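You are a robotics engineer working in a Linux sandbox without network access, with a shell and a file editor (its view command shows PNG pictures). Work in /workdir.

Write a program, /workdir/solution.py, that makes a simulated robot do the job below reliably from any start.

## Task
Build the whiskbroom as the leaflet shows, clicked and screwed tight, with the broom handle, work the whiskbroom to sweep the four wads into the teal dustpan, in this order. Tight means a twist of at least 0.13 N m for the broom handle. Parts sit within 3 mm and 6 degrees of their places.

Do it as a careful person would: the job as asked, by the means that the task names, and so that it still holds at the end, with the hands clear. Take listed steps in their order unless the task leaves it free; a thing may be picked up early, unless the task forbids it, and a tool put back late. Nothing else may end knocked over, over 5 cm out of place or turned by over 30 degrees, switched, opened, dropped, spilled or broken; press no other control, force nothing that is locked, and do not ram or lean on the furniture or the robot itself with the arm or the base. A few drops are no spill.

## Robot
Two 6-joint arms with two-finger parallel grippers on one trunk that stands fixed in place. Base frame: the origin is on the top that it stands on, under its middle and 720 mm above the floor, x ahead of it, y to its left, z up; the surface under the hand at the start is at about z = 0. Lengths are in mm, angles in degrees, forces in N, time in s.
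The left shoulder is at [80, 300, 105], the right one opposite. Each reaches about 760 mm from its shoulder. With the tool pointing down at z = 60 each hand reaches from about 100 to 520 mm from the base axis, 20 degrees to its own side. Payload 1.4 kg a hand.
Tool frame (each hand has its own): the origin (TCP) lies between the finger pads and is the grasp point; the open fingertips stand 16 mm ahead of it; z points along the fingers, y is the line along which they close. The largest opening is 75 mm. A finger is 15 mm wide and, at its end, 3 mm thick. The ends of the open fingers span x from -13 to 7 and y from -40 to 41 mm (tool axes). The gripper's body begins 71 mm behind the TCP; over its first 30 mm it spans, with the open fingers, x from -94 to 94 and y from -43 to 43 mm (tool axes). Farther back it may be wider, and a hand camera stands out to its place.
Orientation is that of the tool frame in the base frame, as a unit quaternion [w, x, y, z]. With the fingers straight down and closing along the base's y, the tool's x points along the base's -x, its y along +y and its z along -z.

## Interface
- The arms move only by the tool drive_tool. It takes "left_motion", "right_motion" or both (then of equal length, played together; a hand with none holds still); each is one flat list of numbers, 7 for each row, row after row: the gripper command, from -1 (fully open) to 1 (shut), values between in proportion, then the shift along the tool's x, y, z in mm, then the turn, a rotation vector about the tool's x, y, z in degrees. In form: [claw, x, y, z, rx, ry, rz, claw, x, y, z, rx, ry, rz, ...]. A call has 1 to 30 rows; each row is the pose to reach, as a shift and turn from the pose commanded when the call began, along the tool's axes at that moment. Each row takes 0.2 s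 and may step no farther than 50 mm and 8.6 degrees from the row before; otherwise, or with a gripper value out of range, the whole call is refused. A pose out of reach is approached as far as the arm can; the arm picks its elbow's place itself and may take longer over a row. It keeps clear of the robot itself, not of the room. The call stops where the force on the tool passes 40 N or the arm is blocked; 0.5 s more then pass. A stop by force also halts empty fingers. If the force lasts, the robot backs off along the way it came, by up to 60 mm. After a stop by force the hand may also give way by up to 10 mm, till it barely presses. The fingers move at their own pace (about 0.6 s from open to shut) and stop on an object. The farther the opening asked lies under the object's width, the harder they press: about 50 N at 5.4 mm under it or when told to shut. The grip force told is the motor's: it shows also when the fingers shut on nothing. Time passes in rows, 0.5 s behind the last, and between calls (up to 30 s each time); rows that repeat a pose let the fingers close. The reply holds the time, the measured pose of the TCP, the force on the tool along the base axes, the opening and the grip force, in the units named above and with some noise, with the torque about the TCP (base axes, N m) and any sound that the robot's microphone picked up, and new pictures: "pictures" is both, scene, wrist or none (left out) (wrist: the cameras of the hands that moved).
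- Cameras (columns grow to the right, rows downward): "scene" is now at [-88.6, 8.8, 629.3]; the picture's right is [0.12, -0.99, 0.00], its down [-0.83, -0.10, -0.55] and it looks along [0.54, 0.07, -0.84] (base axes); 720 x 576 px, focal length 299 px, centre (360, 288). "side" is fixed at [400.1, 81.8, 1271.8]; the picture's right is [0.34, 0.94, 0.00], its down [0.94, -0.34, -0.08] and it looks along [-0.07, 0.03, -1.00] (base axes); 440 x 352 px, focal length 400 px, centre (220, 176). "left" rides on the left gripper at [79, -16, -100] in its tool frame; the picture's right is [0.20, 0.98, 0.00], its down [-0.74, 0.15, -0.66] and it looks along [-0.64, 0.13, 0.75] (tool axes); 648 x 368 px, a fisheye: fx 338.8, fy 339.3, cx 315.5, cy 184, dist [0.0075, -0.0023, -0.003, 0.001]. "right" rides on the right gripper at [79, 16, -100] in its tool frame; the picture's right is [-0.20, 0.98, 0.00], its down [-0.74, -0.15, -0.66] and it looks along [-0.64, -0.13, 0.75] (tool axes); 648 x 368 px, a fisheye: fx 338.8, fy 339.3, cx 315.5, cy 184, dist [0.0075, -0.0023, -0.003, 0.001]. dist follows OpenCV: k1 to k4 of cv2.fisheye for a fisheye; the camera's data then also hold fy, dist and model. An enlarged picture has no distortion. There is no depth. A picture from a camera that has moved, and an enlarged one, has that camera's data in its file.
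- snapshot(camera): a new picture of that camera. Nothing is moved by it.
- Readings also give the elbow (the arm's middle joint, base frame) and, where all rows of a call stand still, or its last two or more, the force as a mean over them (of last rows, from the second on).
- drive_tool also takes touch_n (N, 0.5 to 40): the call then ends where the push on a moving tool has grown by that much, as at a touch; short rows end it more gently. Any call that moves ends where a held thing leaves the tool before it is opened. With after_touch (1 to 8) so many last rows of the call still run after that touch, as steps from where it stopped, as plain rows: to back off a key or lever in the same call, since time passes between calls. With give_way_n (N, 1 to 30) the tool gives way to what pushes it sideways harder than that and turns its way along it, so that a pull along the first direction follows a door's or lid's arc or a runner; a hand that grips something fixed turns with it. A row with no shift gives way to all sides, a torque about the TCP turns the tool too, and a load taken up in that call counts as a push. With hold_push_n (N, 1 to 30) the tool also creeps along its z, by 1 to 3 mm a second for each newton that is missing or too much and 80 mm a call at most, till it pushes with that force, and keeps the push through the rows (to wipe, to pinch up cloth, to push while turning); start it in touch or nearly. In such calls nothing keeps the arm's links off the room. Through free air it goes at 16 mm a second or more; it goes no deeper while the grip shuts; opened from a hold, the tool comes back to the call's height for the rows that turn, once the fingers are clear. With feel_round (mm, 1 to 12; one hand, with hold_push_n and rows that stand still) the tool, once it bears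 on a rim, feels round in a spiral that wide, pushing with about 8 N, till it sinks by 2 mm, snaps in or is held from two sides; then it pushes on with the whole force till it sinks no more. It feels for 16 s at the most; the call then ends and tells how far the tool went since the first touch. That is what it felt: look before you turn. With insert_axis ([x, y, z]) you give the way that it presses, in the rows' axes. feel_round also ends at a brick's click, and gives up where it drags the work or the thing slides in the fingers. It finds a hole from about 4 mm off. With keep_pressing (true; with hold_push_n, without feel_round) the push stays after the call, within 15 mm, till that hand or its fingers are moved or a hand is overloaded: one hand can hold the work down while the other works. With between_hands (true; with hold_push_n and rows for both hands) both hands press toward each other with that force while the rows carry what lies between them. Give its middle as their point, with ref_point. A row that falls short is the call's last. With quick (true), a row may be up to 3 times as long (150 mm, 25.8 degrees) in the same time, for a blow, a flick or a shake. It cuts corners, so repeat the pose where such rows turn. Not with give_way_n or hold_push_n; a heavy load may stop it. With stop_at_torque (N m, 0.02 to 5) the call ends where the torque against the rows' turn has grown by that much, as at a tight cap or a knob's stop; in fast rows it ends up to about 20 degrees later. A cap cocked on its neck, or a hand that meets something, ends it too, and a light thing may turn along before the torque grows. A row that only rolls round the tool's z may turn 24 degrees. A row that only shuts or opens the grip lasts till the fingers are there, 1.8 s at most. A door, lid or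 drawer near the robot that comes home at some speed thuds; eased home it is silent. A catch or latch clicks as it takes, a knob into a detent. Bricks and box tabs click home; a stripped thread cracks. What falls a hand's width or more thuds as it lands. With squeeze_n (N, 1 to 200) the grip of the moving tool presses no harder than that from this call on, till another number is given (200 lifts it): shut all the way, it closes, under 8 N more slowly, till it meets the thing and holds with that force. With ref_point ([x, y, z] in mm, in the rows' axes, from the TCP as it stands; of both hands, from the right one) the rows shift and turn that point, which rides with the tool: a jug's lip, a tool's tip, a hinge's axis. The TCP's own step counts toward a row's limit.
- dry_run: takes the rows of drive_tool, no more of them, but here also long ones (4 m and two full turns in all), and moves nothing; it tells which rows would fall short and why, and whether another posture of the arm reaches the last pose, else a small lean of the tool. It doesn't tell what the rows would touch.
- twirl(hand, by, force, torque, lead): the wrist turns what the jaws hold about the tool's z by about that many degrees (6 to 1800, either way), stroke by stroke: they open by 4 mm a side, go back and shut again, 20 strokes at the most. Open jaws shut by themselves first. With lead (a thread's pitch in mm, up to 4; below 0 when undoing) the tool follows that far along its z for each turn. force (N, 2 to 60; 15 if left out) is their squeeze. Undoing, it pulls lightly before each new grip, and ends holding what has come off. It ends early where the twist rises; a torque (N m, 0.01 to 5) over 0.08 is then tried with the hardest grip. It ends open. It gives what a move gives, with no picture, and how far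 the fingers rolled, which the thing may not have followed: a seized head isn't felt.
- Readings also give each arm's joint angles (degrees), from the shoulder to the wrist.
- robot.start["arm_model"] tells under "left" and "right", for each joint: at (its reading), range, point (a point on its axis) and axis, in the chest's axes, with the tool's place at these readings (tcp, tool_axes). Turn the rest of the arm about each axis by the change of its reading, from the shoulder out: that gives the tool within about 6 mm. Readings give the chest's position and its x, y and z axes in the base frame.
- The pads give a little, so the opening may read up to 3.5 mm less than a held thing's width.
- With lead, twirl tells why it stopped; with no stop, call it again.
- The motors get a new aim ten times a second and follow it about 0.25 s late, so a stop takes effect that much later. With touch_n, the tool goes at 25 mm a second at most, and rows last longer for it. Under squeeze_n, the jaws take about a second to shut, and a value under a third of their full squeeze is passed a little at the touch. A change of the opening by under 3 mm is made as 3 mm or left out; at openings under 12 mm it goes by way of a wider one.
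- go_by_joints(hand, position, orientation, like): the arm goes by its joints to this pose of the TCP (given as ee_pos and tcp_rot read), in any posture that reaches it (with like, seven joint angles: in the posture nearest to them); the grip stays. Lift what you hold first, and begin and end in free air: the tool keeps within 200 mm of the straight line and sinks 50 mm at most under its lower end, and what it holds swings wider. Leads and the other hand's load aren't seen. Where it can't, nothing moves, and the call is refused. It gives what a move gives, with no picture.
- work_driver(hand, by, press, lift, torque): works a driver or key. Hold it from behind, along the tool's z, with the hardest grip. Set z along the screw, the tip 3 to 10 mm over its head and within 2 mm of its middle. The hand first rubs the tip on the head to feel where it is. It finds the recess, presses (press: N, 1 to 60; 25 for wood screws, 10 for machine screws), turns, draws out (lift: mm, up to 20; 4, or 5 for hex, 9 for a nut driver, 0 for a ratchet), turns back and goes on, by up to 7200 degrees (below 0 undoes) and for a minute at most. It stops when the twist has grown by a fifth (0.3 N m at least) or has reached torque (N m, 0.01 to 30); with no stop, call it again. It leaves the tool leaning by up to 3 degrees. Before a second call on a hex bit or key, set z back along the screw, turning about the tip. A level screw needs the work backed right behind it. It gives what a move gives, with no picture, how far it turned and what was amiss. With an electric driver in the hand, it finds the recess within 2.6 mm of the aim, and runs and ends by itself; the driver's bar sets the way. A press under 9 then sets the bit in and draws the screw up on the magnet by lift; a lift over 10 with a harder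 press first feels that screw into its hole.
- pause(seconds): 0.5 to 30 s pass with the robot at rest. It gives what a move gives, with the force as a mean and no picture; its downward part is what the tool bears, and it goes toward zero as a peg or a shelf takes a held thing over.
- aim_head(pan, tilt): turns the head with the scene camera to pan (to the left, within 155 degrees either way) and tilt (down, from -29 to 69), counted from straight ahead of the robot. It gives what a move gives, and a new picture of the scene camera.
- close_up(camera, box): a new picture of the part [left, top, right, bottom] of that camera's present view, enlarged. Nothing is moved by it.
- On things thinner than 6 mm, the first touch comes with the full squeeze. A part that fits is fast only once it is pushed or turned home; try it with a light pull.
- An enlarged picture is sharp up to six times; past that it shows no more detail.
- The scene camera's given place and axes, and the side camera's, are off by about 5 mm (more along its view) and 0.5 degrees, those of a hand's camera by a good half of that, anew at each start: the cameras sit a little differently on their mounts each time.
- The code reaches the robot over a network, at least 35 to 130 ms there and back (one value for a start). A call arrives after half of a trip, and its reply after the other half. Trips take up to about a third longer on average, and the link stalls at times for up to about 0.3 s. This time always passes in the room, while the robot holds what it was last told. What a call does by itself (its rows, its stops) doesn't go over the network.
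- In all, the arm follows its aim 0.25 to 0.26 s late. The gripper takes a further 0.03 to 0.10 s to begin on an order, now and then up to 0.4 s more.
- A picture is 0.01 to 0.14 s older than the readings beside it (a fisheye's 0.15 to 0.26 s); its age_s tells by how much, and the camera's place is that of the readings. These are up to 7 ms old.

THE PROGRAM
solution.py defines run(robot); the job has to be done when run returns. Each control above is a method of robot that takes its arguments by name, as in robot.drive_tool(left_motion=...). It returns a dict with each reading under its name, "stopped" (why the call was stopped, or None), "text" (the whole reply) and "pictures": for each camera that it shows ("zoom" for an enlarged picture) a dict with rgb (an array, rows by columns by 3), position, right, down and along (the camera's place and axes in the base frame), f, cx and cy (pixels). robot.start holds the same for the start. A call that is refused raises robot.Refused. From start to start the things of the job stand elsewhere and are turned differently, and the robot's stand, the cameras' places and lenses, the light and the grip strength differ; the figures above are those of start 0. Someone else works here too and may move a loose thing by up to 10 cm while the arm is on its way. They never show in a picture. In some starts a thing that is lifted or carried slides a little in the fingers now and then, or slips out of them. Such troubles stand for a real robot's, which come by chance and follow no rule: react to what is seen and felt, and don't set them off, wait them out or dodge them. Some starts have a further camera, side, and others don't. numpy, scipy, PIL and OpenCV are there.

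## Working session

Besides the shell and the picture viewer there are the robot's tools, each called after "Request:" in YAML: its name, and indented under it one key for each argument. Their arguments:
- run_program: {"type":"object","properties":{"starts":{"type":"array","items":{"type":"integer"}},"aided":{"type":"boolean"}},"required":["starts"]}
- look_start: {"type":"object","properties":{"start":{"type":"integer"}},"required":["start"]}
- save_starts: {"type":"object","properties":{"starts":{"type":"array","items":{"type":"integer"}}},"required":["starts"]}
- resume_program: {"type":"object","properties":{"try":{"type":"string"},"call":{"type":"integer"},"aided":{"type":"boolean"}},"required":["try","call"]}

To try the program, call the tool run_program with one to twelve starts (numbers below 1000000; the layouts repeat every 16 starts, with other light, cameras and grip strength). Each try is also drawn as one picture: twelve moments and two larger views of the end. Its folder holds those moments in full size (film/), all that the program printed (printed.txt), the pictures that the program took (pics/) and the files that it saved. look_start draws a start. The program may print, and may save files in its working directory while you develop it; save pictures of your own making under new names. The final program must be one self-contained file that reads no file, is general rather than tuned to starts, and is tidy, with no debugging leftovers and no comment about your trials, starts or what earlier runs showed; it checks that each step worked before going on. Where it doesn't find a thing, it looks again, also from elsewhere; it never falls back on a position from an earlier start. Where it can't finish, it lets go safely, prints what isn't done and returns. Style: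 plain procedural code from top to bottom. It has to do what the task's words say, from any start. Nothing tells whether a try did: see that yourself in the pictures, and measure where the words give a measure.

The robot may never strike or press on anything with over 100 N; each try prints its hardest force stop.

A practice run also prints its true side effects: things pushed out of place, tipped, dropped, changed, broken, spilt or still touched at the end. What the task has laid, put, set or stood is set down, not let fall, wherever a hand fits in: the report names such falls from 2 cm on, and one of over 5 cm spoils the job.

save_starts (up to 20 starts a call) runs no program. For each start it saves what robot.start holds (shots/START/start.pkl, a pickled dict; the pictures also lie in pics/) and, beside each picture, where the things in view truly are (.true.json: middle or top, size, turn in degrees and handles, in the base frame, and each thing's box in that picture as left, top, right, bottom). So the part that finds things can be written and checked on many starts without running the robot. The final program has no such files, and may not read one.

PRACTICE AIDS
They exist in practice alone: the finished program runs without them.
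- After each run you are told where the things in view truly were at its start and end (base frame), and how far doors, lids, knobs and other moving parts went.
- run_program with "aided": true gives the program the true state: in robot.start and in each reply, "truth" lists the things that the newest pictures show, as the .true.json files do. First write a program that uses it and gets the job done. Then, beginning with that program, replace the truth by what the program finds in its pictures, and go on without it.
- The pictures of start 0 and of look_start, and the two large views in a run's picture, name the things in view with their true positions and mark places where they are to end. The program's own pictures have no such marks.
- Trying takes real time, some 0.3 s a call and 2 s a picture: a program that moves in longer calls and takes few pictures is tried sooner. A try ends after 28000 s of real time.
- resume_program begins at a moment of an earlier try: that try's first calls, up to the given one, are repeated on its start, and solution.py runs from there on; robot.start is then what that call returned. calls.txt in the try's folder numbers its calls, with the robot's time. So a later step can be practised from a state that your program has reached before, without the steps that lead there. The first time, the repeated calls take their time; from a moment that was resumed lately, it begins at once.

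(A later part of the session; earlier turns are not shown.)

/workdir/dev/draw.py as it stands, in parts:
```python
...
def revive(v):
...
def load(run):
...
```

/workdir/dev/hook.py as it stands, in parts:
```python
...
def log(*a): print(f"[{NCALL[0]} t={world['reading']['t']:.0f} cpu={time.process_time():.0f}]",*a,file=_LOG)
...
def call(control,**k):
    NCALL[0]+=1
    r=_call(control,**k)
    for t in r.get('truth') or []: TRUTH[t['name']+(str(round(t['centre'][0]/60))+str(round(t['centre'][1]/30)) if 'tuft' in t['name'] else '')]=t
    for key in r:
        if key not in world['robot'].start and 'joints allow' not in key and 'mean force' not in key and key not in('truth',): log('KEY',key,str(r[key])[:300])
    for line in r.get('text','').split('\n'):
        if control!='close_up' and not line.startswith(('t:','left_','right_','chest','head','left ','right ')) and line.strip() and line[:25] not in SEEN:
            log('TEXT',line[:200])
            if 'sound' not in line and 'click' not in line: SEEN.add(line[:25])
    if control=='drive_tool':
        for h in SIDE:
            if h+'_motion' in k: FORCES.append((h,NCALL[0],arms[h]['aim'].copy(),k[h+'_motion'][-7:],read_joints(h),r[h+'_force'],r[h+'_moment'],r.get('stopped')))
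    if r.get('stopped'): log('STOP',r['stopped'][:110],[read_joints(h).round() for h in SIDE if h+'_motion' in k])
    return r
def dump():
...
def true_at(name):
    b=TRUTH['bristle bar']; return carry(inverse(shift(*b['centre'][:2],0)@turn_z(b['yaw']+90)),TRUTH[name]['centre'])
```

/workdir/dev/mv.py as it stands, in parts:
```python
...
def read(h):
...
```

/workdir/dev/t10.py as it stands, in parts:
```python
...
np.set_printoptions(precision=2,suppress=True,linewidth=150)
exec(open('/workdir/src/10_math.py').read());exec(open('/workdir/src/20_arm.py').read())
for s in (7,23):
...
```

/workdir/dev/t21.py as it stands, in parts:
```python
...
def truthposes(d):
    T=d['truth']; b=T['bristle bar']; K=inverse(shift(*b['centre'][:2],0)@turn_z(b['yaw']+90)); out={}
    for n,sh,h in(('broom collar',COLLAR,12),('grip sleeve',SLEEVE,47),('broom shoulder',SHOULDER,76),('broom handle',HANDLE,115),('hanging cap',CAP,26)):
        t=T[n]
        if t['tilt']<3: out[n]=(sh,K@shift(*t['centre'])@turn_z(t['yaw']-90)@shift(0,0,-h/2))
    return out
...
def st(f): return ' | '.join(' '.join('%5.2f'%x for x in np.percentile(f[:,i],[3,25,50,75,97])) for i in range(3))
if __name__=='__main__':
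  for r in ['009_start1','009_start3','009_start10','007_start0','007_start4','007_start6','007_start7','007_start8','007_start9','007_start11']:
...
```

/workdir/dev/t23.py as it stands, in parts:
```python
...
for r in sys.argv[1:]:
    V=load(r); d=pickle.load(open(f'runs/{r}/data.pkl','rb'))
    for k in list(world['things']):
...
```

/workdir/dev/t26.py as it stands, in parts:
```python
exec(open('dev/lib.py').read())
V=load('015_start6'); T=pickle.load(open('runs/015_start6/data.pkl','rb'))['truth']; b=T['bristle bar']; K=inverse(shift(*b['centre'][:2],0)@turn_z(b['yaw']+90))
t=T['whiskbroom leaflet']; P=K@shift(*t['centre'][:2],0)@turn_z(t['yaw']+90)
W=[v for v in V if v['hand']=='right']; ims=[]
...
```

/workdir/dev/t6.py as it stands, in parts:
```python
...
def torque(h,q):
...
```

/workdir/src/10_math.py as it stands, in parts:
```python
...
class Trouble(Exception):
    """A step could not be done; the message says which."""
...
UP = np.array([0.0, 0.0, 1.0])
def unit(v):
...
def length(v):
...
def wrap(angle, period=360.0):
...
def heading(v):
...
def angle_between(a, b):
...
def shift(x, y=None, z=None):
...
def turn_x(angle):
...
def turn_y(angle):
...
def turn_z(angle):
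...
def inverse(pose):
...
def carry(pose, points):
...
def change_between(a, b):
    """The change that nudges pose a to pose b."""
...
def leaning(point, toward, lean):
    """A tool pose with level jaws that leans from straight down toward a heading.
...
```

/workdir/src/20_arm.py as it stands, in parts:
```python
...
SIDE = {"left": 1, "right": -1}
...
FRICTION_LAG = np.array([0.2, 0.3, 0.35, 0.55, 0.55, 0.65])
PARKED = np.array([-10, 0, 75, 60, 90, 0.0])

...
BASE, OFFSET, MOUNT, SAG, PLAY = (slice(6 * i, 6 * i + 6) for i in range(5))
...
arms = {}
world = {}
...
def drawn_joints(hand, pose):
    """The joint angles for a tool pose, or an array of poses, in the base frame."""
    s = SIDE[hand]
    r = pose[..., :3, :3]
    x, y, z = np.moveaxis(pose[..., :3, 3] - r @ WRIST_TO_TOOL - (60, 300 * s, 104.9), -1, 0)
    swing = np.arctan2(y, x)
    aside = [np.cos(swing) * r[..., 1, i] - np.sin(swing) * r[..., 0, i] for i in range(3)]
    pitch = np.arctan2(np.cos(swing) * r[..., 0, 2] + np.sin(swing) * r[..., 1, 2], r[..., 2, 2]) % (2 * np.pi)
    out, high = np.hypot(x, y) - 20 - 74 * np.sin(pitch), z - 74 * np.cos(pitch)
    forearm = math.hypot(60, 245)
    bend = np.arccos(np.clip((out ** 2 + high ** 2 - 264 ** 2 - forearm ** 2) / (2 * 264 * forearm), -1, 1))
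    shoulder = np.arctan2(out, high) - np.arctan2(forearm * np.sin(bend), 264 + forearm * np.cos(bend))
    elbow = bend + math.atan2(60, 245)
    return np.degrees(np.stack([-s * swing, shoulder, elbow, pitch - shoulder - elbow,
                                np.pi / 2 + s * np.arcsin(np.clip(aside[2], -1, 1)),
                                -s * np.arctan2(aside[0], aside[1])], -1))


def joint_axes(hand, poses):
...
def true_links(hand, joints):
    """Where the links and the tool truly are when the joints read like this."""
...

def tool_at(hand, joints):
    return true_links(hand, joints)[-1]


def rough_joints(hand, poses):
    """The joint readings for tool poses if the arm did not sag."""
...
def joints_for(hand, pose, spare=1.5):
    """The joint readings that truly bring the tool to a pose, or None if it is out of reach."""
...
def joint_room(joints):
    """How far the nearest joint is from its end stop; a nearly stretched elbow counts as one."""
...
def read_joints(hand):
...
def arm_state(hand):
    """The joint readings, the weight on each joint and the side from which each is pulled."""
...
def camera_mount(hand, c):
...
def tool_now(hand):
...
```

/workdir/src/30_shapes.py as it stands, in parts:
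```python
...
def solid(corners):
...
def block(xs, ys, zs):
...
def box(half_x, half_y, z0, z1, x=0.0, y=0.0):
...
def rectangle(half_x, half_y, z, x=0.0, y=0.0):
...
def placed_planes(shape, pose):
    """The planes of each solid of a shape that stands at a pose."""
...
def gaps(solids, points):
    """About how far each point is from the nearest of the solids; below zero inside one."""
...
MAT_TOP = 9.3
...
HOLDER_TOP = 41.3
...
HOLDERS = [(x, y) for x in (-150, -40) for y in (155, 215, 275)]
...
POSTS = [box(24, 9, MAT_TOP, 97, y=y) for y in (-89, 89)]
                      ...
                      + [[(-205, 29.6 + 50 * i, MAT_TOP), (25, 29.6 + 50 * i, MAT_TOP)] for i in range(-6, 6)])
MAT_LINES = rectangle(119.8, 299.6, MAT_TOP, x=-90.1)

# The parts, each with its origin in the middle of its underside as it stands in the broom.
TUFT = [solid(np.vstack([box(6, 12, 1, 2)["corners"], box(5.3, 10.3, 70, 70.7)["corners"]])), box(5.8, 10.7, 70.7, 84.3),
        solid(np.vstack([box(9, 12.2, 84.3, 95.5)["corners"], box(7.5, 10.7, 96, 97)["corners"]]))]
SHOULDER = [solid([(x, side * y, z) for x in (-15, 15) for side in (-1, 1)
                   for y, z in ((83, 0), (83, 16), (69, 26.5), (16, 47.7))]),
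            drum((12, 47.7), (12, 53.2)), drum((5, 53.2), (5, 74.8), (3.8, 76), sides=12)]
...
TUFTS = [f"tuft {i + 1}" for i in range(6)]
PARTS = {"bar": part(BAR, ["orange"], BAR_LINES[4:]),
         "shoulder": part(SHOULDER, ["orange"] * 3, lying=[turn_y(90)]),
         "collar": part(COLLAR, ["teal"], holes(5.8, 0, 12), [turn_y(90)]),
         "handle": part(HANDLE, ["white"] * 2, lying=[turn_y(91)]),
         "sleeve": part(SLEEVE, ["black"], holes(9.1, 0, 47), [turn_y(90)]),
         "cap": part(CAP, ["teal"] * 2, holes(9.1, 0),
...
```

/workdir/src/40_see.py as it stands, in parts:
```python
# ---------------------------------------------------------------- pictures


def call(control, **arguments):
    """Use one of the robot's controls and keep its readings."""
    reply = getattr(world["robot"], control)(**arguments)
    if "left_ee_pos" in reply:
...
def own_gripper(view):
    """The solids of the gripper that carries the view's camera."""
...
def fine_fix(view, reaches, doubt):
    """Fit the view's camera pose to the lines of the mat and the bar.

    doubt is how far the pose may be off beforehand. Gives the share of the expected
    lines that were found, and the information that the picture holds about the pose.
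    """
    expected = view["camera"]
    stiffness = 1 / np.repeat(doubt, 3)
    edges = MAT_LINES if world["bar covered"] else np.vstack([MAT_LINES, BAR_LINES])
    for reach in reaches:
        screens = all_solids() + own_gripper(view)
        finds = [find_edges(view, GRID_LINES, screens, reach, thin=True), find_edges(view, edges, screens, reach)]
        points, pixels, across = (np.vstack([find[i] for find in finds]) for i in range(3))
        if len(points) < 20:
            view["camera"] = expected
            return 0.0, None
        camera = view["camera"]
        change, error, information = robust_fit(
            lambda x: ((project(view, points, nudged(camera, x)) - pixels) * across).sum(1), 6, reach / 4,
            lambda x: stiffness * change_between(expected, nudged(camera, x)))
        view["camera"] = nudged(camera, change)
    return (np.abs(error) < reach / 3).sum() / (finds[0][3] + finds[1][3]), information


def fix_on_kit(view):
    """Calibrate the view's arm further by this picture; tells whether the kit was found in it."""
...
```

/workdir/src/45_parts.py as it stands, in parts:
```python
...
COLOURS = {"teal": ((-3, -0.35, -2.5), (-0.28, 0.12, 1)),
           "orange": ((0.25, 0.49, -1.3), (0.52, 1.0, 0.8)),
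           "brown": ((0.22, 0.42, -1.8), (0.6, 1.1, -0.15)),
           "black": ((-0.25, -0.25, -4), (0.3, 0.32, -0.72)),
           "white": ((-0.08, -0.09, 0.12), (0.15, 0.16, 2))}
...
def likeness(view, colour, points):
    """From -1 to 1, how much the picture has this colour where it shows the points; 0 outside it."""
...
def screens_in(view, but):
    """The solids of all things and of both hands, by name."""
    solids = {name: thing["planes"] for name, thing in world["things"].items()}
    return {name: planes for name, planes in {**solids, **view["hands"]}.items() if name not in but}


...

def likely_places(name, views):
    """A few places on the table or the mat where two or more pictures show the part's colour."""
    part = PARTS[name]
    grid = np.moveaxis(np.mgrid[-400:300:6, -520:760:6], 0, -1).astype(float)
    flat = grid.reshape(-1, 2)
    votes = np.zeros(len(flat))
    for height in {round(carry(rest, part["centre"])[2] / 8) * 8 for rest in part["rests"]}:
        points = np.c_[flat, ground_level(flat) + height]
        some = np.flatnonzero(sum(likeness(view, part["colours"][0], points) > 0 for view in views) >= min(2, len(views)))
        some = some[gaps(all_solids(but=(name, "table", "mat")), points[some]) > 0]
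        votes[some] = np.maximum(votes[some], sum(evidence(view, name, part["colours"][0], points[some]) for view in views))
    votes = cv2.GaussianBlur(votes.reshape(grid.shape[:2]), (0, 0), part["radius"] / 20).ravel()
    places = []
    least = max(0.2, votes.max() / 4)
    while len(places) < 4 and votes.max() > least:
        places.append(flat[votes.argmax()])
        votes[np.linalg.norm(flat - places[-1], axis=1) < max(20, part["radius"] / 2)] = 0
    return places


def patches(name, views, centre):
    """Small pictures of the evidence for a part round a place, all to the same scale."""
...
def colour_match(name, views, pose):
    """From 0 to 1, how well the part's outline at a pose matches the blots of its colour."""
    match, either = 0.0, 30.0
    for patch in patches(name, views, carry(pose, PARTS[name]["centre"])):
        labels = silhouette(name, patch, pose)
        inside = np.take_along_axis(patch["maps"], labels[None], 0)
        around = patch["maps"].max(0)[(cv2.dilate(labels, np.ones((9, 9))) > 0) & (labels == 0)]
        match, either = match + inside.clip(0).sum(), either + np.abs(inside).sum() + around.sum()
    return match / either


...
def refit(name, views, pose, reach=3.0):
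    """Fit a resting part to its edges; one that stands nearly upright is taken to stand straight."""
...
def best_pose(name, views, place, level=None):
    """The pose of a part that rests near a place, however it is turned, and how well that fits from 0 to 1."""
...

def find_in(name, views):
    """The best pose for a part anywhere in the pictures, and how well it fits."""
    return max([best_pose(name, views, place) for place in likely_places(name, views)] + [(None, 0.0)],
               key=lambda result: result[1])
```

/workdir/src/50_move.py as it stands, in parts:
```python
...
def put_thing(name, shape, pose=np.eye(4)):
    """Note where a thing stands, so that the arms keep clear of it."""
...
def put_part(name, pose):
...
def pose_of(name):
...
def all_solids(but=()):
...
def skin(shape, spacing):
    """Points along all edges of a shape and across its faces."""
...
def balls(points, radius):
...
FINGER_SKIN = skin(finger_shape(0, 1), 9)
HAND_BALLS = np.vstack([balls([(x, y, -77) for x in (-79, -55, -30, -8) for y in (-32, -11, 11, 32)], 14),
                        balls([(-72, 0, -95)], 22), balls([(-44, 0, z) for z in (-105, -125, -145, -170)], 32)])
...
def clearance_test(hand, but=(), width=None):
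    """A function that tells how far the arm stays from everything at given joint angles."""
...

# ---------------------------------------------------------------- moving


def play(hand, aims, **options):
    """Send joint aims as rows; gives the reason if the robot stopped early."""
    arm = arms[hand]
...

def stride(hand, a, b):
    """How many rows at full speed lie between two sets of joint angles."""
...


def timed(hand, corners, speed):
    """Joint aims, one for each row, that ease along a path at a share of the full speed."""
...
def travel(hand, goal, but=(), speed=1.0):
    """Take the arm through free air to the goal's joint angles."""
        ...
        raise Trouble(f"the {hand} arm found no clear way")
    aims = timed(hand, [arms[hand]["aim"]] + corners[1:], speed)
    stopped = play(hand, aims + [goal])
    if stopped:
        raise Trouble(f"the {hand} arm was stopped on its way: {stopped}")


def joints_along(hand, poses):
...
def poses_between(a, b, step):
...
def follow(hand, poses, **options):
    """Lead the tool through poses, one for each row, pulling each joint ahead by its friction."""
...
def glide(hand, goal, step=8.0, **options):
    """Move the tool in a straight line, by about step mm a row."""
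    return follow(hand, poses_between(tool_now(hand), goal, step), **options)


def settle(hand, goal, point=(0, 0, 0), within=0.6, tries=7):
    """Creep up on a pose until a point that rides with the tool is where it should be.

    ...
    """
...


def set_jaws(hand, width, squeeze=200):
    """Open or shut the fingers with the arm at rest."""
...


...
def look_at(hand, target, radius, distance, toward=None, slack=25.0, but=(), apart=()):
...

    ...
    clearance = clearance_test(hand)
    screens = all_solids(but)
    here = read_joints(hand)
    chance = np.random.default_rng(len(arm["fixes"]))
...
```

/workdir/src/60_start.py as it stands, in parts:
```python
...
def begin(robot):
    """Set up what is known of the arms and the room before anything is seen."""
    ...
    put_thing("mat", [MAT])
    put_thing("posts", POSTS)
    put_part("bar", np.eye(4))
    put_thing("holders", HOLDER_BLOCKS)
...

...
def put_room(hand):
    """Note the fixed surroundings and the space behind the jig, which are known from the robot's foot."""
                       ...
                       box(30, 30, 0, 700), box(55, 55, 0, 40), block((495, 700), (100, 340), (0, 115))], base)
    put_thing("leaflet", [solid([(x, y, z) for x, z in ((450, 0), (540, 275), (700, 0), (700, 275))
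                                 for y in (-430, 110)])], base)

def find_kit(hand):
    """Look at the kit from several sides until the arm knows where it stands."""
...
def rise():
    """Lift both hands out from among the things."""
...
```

View /workdir/v/a.png

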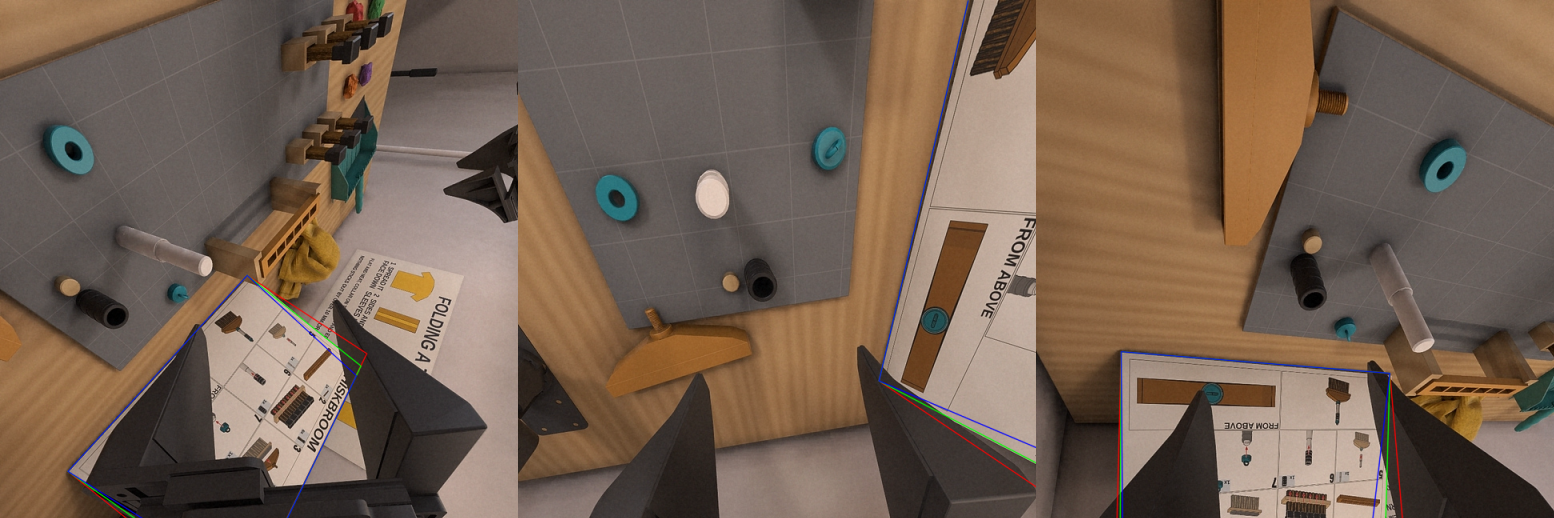

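```bash
cd /workdir && python3 - <<'EOF'
p='/workdir/src/30_shapes.py'; s=open(p).read()
s=s.replace('''"shoulder": part(SHOULDER, ["orange"] * 3, lying=[turn_y(90)]),''','''"shoulder": part(SHOULDER, ["orange"] * 3, rectangle(10.7, 78, 0), [turn_y(90)]),''')
s=s.replace('''MAT_LINES = rectangle(119.8, 299.6, MAT_TOP, x=-90.1)
''','''MAT_LINES = rectangle(119.8, 299.6, MAT_TOP, x=-90.1)
HANDLE_PEG = (-95, -190, MAT_TOP)
SPARE_PEG = box(8, 8, MAT_TOP, 21, -95, -265)
LEAFLET = [solid([(x, y, z) for x, z in ((-2, 0), (188, 267), (195, 0), (195, 267)) for y in (-213, 213)])]
''')
open(p,'w').write(s)

p='/workdir/src/20_arm.py'; s=open(p).read()
s=s.replace('''PARKED =''','''STIFFNESS = np.radians([80, 80, 80, 40, 10, 10])
PARKED =''')
s=s.replace('''def tool_at(hand''','''def lead_for(hand, joints, point, force, torque=(0, 0, 0)):
    """How far each joint's aim must lead for the tool to bear with a force at a point and with a torque."""
    poses = true_links(hand, joints)
    levers = (point - np.array([pose[:3, 3] for pose in poses[:6]])) / 1000
    torques = (joint_axes(hand, poses) * (np.cross(levers, force) + torque)).sum(1)
    return torques * (1 / STIFFNESS + arms[hand]["calibration"][SAG])


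def tool_at(hand''')
open(p,'w').write(s)

p='/workdir/src/40_see.py'; s=open(p).read()
s=s.replace("screens = all_solids() + own_gripper(view)","screens = all_solids(UNSEEN) + own_gripper(view)")
s=s.replace('''# ---------------------------------------------------------------- pictures

''','''# ---------------------------------------------------------------- pictures

# Spaces that the arms keep out of until they have been looked at.
UNSEEN = ("parts' space", "leaflet's space", "dustpan's space")

''')
open(p,'w').write(s)

p='/workdir/src/45_parts.py'; s=open(p).read()
s=s.replace("all_solids() + own_gripper(view)","all_solids(UNSEEN) + own_gripper(view)")
s=s.replace('''for name, thing in world["things"].items()}
    return {name: planes''','''for name, thing in world["things"].items() if name not in UNSEEN}
    return {name: planes''')
s=s.replace('''def likely_places(name, views):
    """A few places on the table or the mat where two or more pictures show the part's colour."""''','''def likely_places(name, views, centre, radius):
    """A few places on the table or the mat round a centre where the pictures agree on the part's colour."""''')
s=s.replace("grid = np.moveaxis(np.mgrid[-400:300:6, -520:760:6], 0, -1).astype(float)","grid = np.moveaxis(np.mgrid[-radius:radius:6, -radius:radius:6], 0, -1) + np.asarray(centre[:2], float)")
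s=s.replace('gaps(all_solids(but=(name, "table", "mat")), points[some])','gaps(all_solids(UNSEEN + (name, "table", "mat")), points[some])')
a=s.index('def find_in(')
s=s[:a]+'''def find_parts(names, views, centre, radius):
    """Note where the pictures show these parts; of parts with one colour, the best fits are taken first."""
    for name in names:
        world["things"].pop(name, None)
    for colour in COLOURS:
        results = []
        for name in [name for name in names if PARTS[name]["colours"][0] == colour]:
            tried = []
            for place in likely_places(name, views, centre, radius):
                if all(length(place - other) > PARTS[name]["radius"] for other in tried):
                    pose, fit = best_pose(name, views, place)
                    results.append((fit, name, pose))
                    tried += [middle_of(name, pose)[:2]] * int(fit > 0.6)
        taken = {}
        for fit, name, pose in sorted(results, key=lambda result: -result[0]):
            if fit > 0.45 and name not in taken and all(length(middle_of(name, pose) - other) > 15 for other in taken.values()):
                taken[name] = middle_of(name, pose)
                put_part(name, pose)


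def find_leaflet(views):
    """Find the leaflet, which leans back behind the jig, by its white margin against the table."""
    along = np.arange(-200, 201, 25)
    paper = [(0.72 * z, y, z) for z in (3, 15) for y in along] + [(0.72 * z, y, z) for z in (20, 35, 50) for y in (-205, 205)]
    beside = [(x, y, 0) for x in (-3, -18) for y in along] + [(0.72 * z, y, z) for z in (20, 35, 50) for y in (-216, 216)]
    signs = np.repeat([1, -1], [len(paper), len(beside)])
    chance = np.random.default_rng(0)
    mean, spread = np.array([100, -200, 0.0]), np.array([35, 50, 4.0])
    for count in (3000, 500, 300, 300):
        trials = mean + spread * chance.normal(size=(count, 3))
        points = np.array([carry(shift(x, y, 0) @ turn_z(yaw), paper + beside) for x, y, yaw in trials])
        scores = sum(likeness(view, "white", points).clip(0) @ signs for view in views)
        best = trials[np.argsort(-scores)[:12]]
        mean, spread = best.mean(0), 1.5 * best.std(0) + (0.5, 2, 0.2)
    if scores.max() > 40:
        put_thing("leaflet", LEAFLET, shift(*mean[:2], 0) @ turn_z(mean[2]))
        del world["things"]["leaflet's space"]


'''
s=s.replace('''def likely_places(''','''def middle_of(name, pose):
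    return carry(pose, PARTS[name]["centre"])


def likely_places(''')
s=s.replace('''patches(name, views, carry(pose, PARTS[name]["centre"]))''','''patches(name, views, middle_of(name, pose))''')
open(p,'w').write(s)

p='/workdir/src/50_move.py'; s=open(p).read()
s=s.replace("    screens = all_solids(but)\n    here","    screens = all_solids(UNSEEN + tuple(but))\n    here")
a=s.index('def settle('); b=s.index('def set_jaws(')
s=s[:a]+'''def come_in(hand, start, goal, lead, shake=0):
    """Go back to a pose and come from there to the goal, with a lead on each joint.

    Friction leaves the same error each time, and more surely so if all joints are
    shaken loose first. Gives the lead that would have made up for the error.
    """
    far, near = (joints + lead for joints in joints_along(hand, [start, goal]))
    loose = far + SHAKE
    check(hand, play(hand, [far] + [loose, loose, far, far] * shake + [(far + near) / 2, near, near]))
    return lead + near - lead - arms[hand]["calibration"][PLAY] * arm_state(hand)[2] - read_joints(hand)


def settle(hand, start, goal, point, within, shake=0, tries=4):
    """Come in to a pose again and again until a point that rides with the tool is where it should be.

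    Height counts less than the place seen from above. Gives the joints' lead.
    """
    far, near = joints_along(hand, [start, goal])
    lead = FRICTION_LAG * np.clip((near - far) / 0.3, -1, 1)
    for attempt in range(tries):
        better = come_in(hand, start, goal, lead, shake)
        now = tool_now(hand)
        miss = length((carry(now, point) - carry(goal, point)) * (1, 1, 0.5))
        if max(miss, length(change_between(now, goal)[3:]) / 1.3) < within * (1 + attempt / 8) or attempt == tries - 1:
            return lead
        lead = lead + (better - lead) * (1 if attempt == 0 else 0.6)


'''+s[b:]
s=s.replace("    return lead + near - lead - arms","    return near - arms")
s=s.replace('''def stride(''','''def check(hand, stopped):
    if stopped:
        raise Trouble(f"the {hand} arm was stopped: {stopped}")


def stride(''')
s=s.replace('''    aims = timed(hand, [arms[hand]["aim"]] + corners[1:], speed)
    stopped = play(hand, aims + [goal])
    if stopped:
        raise Trouble(f"the {hand} arm was stopped on its way: {stopped}")
''','''    check(hand, play(hand, timed(hand, [arms[hand]["aim"]] + corners[1:], speed) + [goal]))
''')
s=s.replace('''# ---------------------------------------------------------------- moving

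''','''# ---------------------------------------------------------------- moving

SHAKE = np.array([1, -0.8, -0.9, -1.8, 2, 2])

''')
s=s.replace('''    return follow(hand, poses_between(tool_now(hand), goal, step), **options)''','''    check(hand, follow(hand, poses_between(tool_now(hand), goal, step), **options))''')
open(p,'w').write(s)

p='/workdir/src/60_start.py'; s=open(p).read()
s=s.replace('''put_thing("leaflet", [solid([(x, y, z) for x, z in ((450, 0), (540, 275), (700, 0), (700, 275))
                                 for y in (-430, 110)])], base)''','''put_thing("leaflet's space", [solid([(x, y, z) for x, z in ((450, 0), (620, 275), (700, 0), (700, 275))
                                         for y in (-480, 110)])], base)''')
s=s.replace('''    put_thing("posts", POSTS)
''','''    put_thing("posts", POSTS + [SPARE_PEG])
    put_thing("parts' space", [block((-260, 130), (-410, -110), (0, 130))])
    put_thing("dustpan's space", [block((-220, 330), (320, 720), (0, 80))])
''')
open(p,'w').write(s)
EOF
cat > src/55_grip.py <<'EOF'
# ---------------------------------------------------------------- choosing a grip


def hand_balls(width):
    finger = FINGER_SKIN + (0, width / 2, 0)
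    return np.vstack([HAND_BALLS, balls(finger, 0), balls(finger * (1, -1, 1), 0)])


def grips(name, twins, *kinds):
    """The ways to hold a part, and the turns that leave it looking the same.

    Each kind is the height on the part's axis that is gripped, how far along the pads
    that is, the width there, the headings from which it may be taken, and a cost.
    """
    solids = placed_planes(PARTS[name]["shape"], np.eye(4))
    options = []
    for height, depth, width, headings, cost in kinds:
        around = hand_balls(width + 3)
        for toward in headings:
            for lean in range(-132, 133, 3):
                tool = leaning((0, 0, height), toward, lean) @ shift(0, 0, -depth)
                if (gaps(solids, carry(tool, around[:, :3])) - 1.2 * around[:, 3]).min() > 0:
                    options.append((tool, width, cost + abs(lean) / 40))
    tools, widths, costs = (np.array(column) for column in zip(*options))
    return {"tools": tools, "widths": widths, "costs": costs, "twins": np.array(twins)}


def all_grips():
    half, round_ = [np.eye(4), turn_z(180)], [turn_z(yaw) for yaw in range(0, 360, 10)]

    def flipped(height):
        return round_ + [shift(0, 0, height) @ turn_x(180) @ twin for twin in round_]

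    tuft = grips(TUFTS[0], half, (92, 9, 24.4, [0], 0))
    return {"shoulder": grips("shoulder", half, (34, 6, 30, [90], 0), (68, 7, 10, range(0, 180, 15), 3)),
            "collar": grips("collar", flipped(12), (10.6, 9, 29, [0], 0), (6, 9, 29, [0], 0)),
            "handle": grips("handle", round_, (48, 6, 21, [0], 0)),
            "sleeve": grips("sleeve", flipped(47), (24, 6, 25.5, [0], 0), (38, 6, 25.5, [0], 0.5)),
            "cap": grips("cap", half, (10.6, 9, 25, range(0, 180, 10), 0), (6, 10, 25, range(0, 180, 10), 0)),
            **{name: tuft for name in TUFTS}}


FLOORS = ("table", "mat", "holders")
SPARE_WIDTH = 15


def backed(tool, way=35):
    """The pose from which the tool comes to a grip."""
    return shift(way * unit(UP - tool[:3, 2])) @ tool


def station(pose, *moves):
    """A place for a part, with the motions that the hand must be able to make with it there."""
    return {"pose": pose, "moves": moves or (shift(0, 0, 40),)}


def hopeful_costs(hand, name, place):
    """What each grip on each twin of the part costs at a station, as far as reach and the ground tell."""
    ways = world["grips"][name]
    tools = place["pose"] @ ways["twins"][:, None] @ ways["tools"]
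    joints = rough_joints(hand, tools)
    room = joint_room(joints)
    ok = room > 2.5
    for move in place["moves"]:
        room[ok] = np.minimum(room[ok], joint_room(rough_joints(hand, move @ tools[ok])))
        ok = room > 2.5
    half = np.broadcast_to(ways["widths"], ok.shape)[ok][:, None, None] / 2 + SPARE_WIDTH / 2
    corners = np.array([(x, side * y, z, 0, side) for side in (-1, 1) for x, y, z in ((6.5, 3, 15.5), (-6.5, 3, 15.5), (-94, 25, -51))]
                       + [(*carry(camera_mount(hand, arms[hand]["calibration"]), (0, 0, -10)), 21, 0)])
    points = corners[:, :3] + half * np.outer(corners[:, 4], (0, 1, 0))
    points = points @ tools[ok][:, :3, :3].transpose(0, 2, 1) + tools[ok][:, None, :3, 3]
    floors = [planes for floor in FLOORS for planes in world["things"][floor]["planes"]]
    heights = gaps(floors, points.reshape(-1, 3)).reshape(-1, len(corners)) - corners[:, 3]
    costs = np.full(ok.shape, np.inf)
    costs[ok] = np.where(heights.min(1) > 1, 20 / room[ok] + 12 / (heights[:, 2:].min(1, initial=99, where=corners[2:, 2] < 0).clip(0) + 2)
                         + 10 * np.abs(tools[ok][:, 2, 1]) + np.abs(joints[ok][:, 4] - 90) / 30, np.inf)
    return costs


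def crowding(hand, name, place, tool, width):
    """What it costs that other things are near when the tool grips the part at a station."""
    clearance = clearance_test(hand, (name,) + FLOORS[:2], width + SPARE_WIDTH)
    gap = 10.0
    for pose in [tool, backed(tool), backed(tool, 15)] + [move @ tool for move in place["moves"]]:
        joints = joints_for(hand, pose)
        gap = min(gap, -1 if joints is None else clearance(joints))
        if gap < 1:
            return np.inf
    return 10 / gap - 1


def spare_stations(name):
    """Free places where a part can be put down to be taken in another way."""
    part = PARTS[name]
    spots = [(-125, -40, MAT_TOP), (-125, 50, MAT_TOP)]
    points = skin(part["shape"], 12)
    others = all_solids((name,) + FLOORS)
    places = []
    for rest in part["rests"]:
        upright = rest[2, 2] > 0.99
        if upright and name in TUFTS:
            continue
        round_ = upright and len(world["grips"][name]["twins"]) > 2
        for spot in spots + [(x, y, HOLDER_TOP) for x, y in HOLDERS[:1] if upright and name == "cap"]:
            for yaw in range(0, 1 if round_ else 180 if upright else 360, 10 if upright else 30):
                pose = shift(spot) @ turn_z(yaw) @ rest
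                if gaps(others, carry(pose, points)).min() > 15:
                    places.append(station(pose))
    return places


def plan_move(hand, name, here, goal):
    """Choose how to take a part and where to bring it: to the goal, or to where it can be taken better.

    Gives the tool's pose for the grip, the width gripped, the part's new pose and whether that is the goal.
    """
    ways = world["grips"][name]
    places = [here, goal]
    costs = np.array([hopeful_costs(hand, name, place) for place in places]) + ways["costs"] / 2
    best, checked = costs.min(1), set()
    for _ in range(3000):
        to_go, take_up = [best[1]], []
        for _ in range(3 * (len(places) > 2)):
            take_up.append(best[2:] + to_go[-1])
            to_go.append((best[2:] + take_up[-1].min(1)[:, None]).min(0) + 8)
        totals = best[0] + np.array(to_go)
        if totals.min() > 22 and len(places) == 2:
            places += spare_stations(name)
            costs = np.concatenate([costs, [hopeful_costs(hand, name, place) + ways["costs"] / 2 for place in places[2:]]])
            best = costs.min(1)
            continue
        if totals.min() == np.inf:
            break
        regrips, grip = np.unravel_index(totals.argmin(), totals.shape)
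        chain = [(0, grip)]
        for later in take_up[:regrips][::-1]:
            via = (best[2:, grip] + later.min(1)).argmin()
            chain += [(via + 2, grip), (via + 2, later[via].argmin())]
            grip = chain[-1][1]
        chain = [(i, costs[i, :, grip].argmin(), grip) for i, grip in chain + [(1, grip)]]
        tools = [places[i]["pose"] @ ways["twins"][twin] @ ways["tools"][grip] for i, twin, grip in chain]
        if checked.issuperset(chain):
            return tools[0], ways["widths"][chain[0][2]], tools[1] @ inverse(tools[0]) @ here["pose"], regrips == 0
        for (i, twin, grip), tool in zip(chain, tools):
            if (i, twin, grip) not in checked:
                checked.add((i, twin, grip))
                costs[i, twin, grip] += crowding(hand, name, places[i], tool, ways["widths"][grip])
                best[i, grip] = costs[i, :, grip].min()
    raise Trouble(f"the {hand} hand found no way to take the {name}")


EOF
cat > dev/ready.py <<'EOF'
def ready(robot,hands=SIDE):
    begin(robot); world['margin']=25; world['grips']=all_grips()
    put_room('left'); rise()
    for hand in hands:
        views=find_kit(hand); put_room(hand)
        log(hand,[round(float(v['share']),2) for v in views],len(arms[hand]['fixes']))
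        if hand=='left': travel(hand,PARKED)
    world['margin']=12
    return views
def F(h): return np.array(world['reading'][h+'_force'])
def M(h): return np.array(world['reading'][h+'_moment'])
def text(): return world['reading']['text']
EOF
sed -i "s/if key not in world\['robot'\].start and/if key not in world['robot'].start and 'times; it has' not in key and/" dev/hook.py
cat > dev/t27.py <<'EOF'
exec(open('dev/lib.py').read())
def setup(r):
    global V,T,K,W
    V=load(r); d=pickle.load(open(f'runs/{r}/data.pkl','rb')); T=d['truth']; b=T['bristle bar']; K=inverse(shift(*b['centre'][:2],0)@turn_z(b['yaw']+90))
    world['reading']=d['last']
    for k in ('loose','pan','peg','leaflet'): world['things'].pop(k,0)
    put_room('right'); put_thing('posts',POSTS+[SPARE_PEG])
    for v in V: revive(v)
    W=[v for v in V if v.get('tag')=='parts']
    for v in W:
        if v['share']<.5: fix_on_kit(v)
    find_leaflet([v for v in V if v['hand']=='right'])
    put_part('handle',shift(HANDLE_PEG))
    find_parts(['shoulder','sleeve','collar','cap'],W,(-50,-270),260)
FULL={'shoulder':'broom shoulder','sleeve':'grip sleeve','collar':'broom collar','cap':'hanging cap'}
if __name__=='__main__':
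  ims=[]
  for r in sys.argv[1:]:
    t=time.time(); setup(r); out=r+' %.0fs'%(time.time()-t)
    if 'leaflet' in world['things']:
        p=pose_of('leaflet'); out+=' leaf %s %.1f'%(p[:2,3].round(),heading(p[:3,0]))
        if 'whiskbroom leaflet' in T: l=T['whiskbroom leaflet']; out+=' err %s'%change_between(K@shift(*l['centre'][:2],0)@turn_z(l['yaw']+90)@shift(-95,0,0),p)[[0,1,5]].round(1)
    print(out)
    for n in FULL:
        if n not in world['things']: print('  ',n,'MISSING'); continue
        p=pose_of(n); t=T[FULL[n]]
        print('   %-9s'%n,(middle_of(n,p)-carry(K,t['centre'])).round(1),'tilt',round(angle_between(p[:3,2],UP)),t['tilt'],'yaw',round(wrap(heading(p[:3,1])-(t['yaw']-T['bristle bar']['yaw']-90),180)),'share %.2f col %.2f'%(refit(n,W,p)[1],colour_match(n,W,p)))
    pickle.dump((arms,{k:v for k,v in world.items() if k!='robot'}),open(f'v/state{r.split("start")[1]}.pkl','wb'))
EOF
python3 dev/t27.py 015_start{0,1,2,3} > v/o1.txt 2>&1 & python3 dev/t27.py 015_start{4,5,6,7} > v/o2.txt 2>&1; wait; cat v/o1.txt v/o2.txt
```

```text
015_start0 15s leaf [ 120. -184.] 3.8 err [ 2.2  1.1 -0.2]
   shoulder  [-1.2 -0.2  0.3] tilt 0 0 yaw 0 share 0.44 col 0.82
   sleeve    [-0.6  0.9 -0.5] tilt 0 0 yaw -82 share 0.35 col 0.74
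   collar    [-1.4 -0.8  0.2] tilt 0 0 yaw -31 share 0.42 col 0.75
   cap       [-1.2  0.3 -0. ] tilt 0 0 yaw 74 share 0.39 col 0.90
015_start1 19s leaf [ 108. -183.] 0.4 err [3.5 2.7 0.4]
   shoulder  [-0.3 -0.1  0.9] tilt 0 0 yaw 0 share 0.37 col 0.80
   sleeve    [-2.6 -0.5  1.1] tilt 8 0 yaw 53 share 0.33 col 0.77
   collar    [ 0.4 -0.6  0.9] tilt 0 0 yaw 25 share 0.40 col 0.90
   cap       [ 1.2  0.2 -6.5] tilt 153 0 yaw -18 share 0.31 col 0.87
015_start2 20s leaf [  96. -194.] 0.2 err [3.3 6.2 0.2]
   shoulder  [0.3 0.2 0.1] tilt 0 0 yaw 0 share 0.45 col 0.78
   sleeve    [-0.7 -0.1 -2.4] tilt 0 0 yaw 77 share 0.34 col 0.72
   collar MISSING
   cap       [  4.    0.2 -11.4] tilt 138 0 yaw -26 share 0.27 col 0.80
015_start3 13s leaf [  90. -139.] -1.2 err [3.2 2.  0.8]
   shoulder  [ 2.1  0.9 -0.2] tilt 92 94 yaw 0 share 0.44 col 0.86
   sleeve    [1.1 0.3 0.1] tilt 0 0 yaw -78 share 0.47 col 0.87
   collar    [ 1.2 -0.4  0.2] tilt 0 0 yaw 47 share 0.49 col 0.90
   cap       [-0.   7.  10.4] tilt 14 124 yaw -39 share 0.33 col 0.83
015_start4 12s leaf [  77. -186.] -6.5 err [ 3.3  1.7 -0.5]
   shoulder  [-0.8  0.1  0.8] tilt 0 0 yaw 0 share 0.42 col 0.85
   sleeve    [-0.7  0.5 -0.4] tilt 0 0 yaw 57 share 0.35 col 0.76
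   collar    [0.3 0.  1.2] tilt 133 29 yaw 21 share 0.22 col 0.76
   cap       [-1.6  1.6  1. ] tilt 0 0 yaw -4 share 0.28 col 0.86
015_start5 14s leaf [  66. -193.] 1.7 err [ 3.6  4.2 -0.3]
   shoulder  [ 1.7  0.7 -2.9] tilt 95 92 yaw -1 share 0.35 col 0.91
   sleeve    [-0.1  0.2  0.1] tilt 0 0 yaw -76 share 0.49 col 0.75
   collar    [-0.7  1.6  1.2] tilt 0 0 yaw -12 share 0.43 col 0.83
   cap       [-0.1  0.   2.3] tilt 0 0 yaw -32 share 0.39 col 0.93
015_start6 14s leaf [ 102. -222.] -2.2 err [ 1.7  3.9 -0.2]
   shoulder  [-1.9  0.8 -0.5] tilt 92 91 yaw 0 share 0.40 col 0.83
   sleeve    [-1.3  1.  -0.2] tilt 0 0 yaw 38 share 0.49 col 0.77
   collar    [-0.7  1.3 -0.1] tilt 0 0 yaw 44 share 0.59 col 0.89
   cap       [-1.6  0.1  1.8] tilt 0 0 yaw -3 share 0.36 col 0.90
015_start7 15s leaf [  88. -177.] 2.4 err [4.2 6.4 0.4]
   shoulder  [ 0.4 -0.  -0.1] tilt 0 0 yaw 0 share 0.45 col 0.81
   sleeve    [ 0.4  0.1 -0.4] tilt 0 0 yaw -7 share 0.38 col 0.79
   collar    [-0.5 -0.6 -1.4] tilt 0 0 yaw 61 share 0.47 col 0.78
   cap       [ -0.5  -1.2 -11. ] tilt 144 27 yaw -22 share 0.19 col 0.85
```

```bash
cd /workdir; ls; wc -l src/*.py dev/*.py; cat mk
```

```text
dev
mk
pics
runs
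shots
solution.py
src
start0
v
   121 src/10_math.py
   176 src/20_arm.py
   149 src/30_shapes.py
   243 src/40_see.py
   256 src/45_parts.py
   311 src/50_move.py
   151 src/55_grip.py
    68 src/60_start.py
    42 dev/base.py
    46 dev/design.py
    43 dev/draw.py
     7 dev/e1.py
    15 dev/e2.py
    36 dev/e3.py
    15 dev/e4.py
    40 dev/e5.py
    19 dev/e6.py
    31 dev/exp1.py
    22 dev/fake.py
   117 dev/fit.py
    32 dev/hook.py
    47 dev/kin.py
     5 dev/lib.py
    33 dev/mv.py
    15 dev/ov.py
    12 dev/ov2.py
    12 dev/ready.py
     8 dev/t1.py
    22 dev/t10.py
    11 dev/t11.py
    18 dev/t12.py
    25 dev/t13.py
     7 dev/t14.py
     5 dev/t15.py
    10 dev/t16.py
    10 dev/t17.py
     9 dev/t2.py
     8 dev/t20.py
    38 dev/t21.py
     4 dev/t22.py
    24 dev/t23.py
    12 dev/t24.py
     9 dev/t25.py
    10 dev/t26.py
    28 dev/t27.py
    10 dev/t3.py
    14 dev/t4.py
    31 dev/t5.py
    26 dev/t6.py
    24 dev/t7.py
    16 dev/t8.py
    19 dev/t9.py
    19 dev/viz.py
  2481 total
#!/bin/sh
cat src/*.py dev/hook.py dev/ready.py dev/$1.py > solution.py && python3 -c "exec(open('solution.py').read().replace(\"open('log.txt','w',buffering=1)\",'None'))"
```

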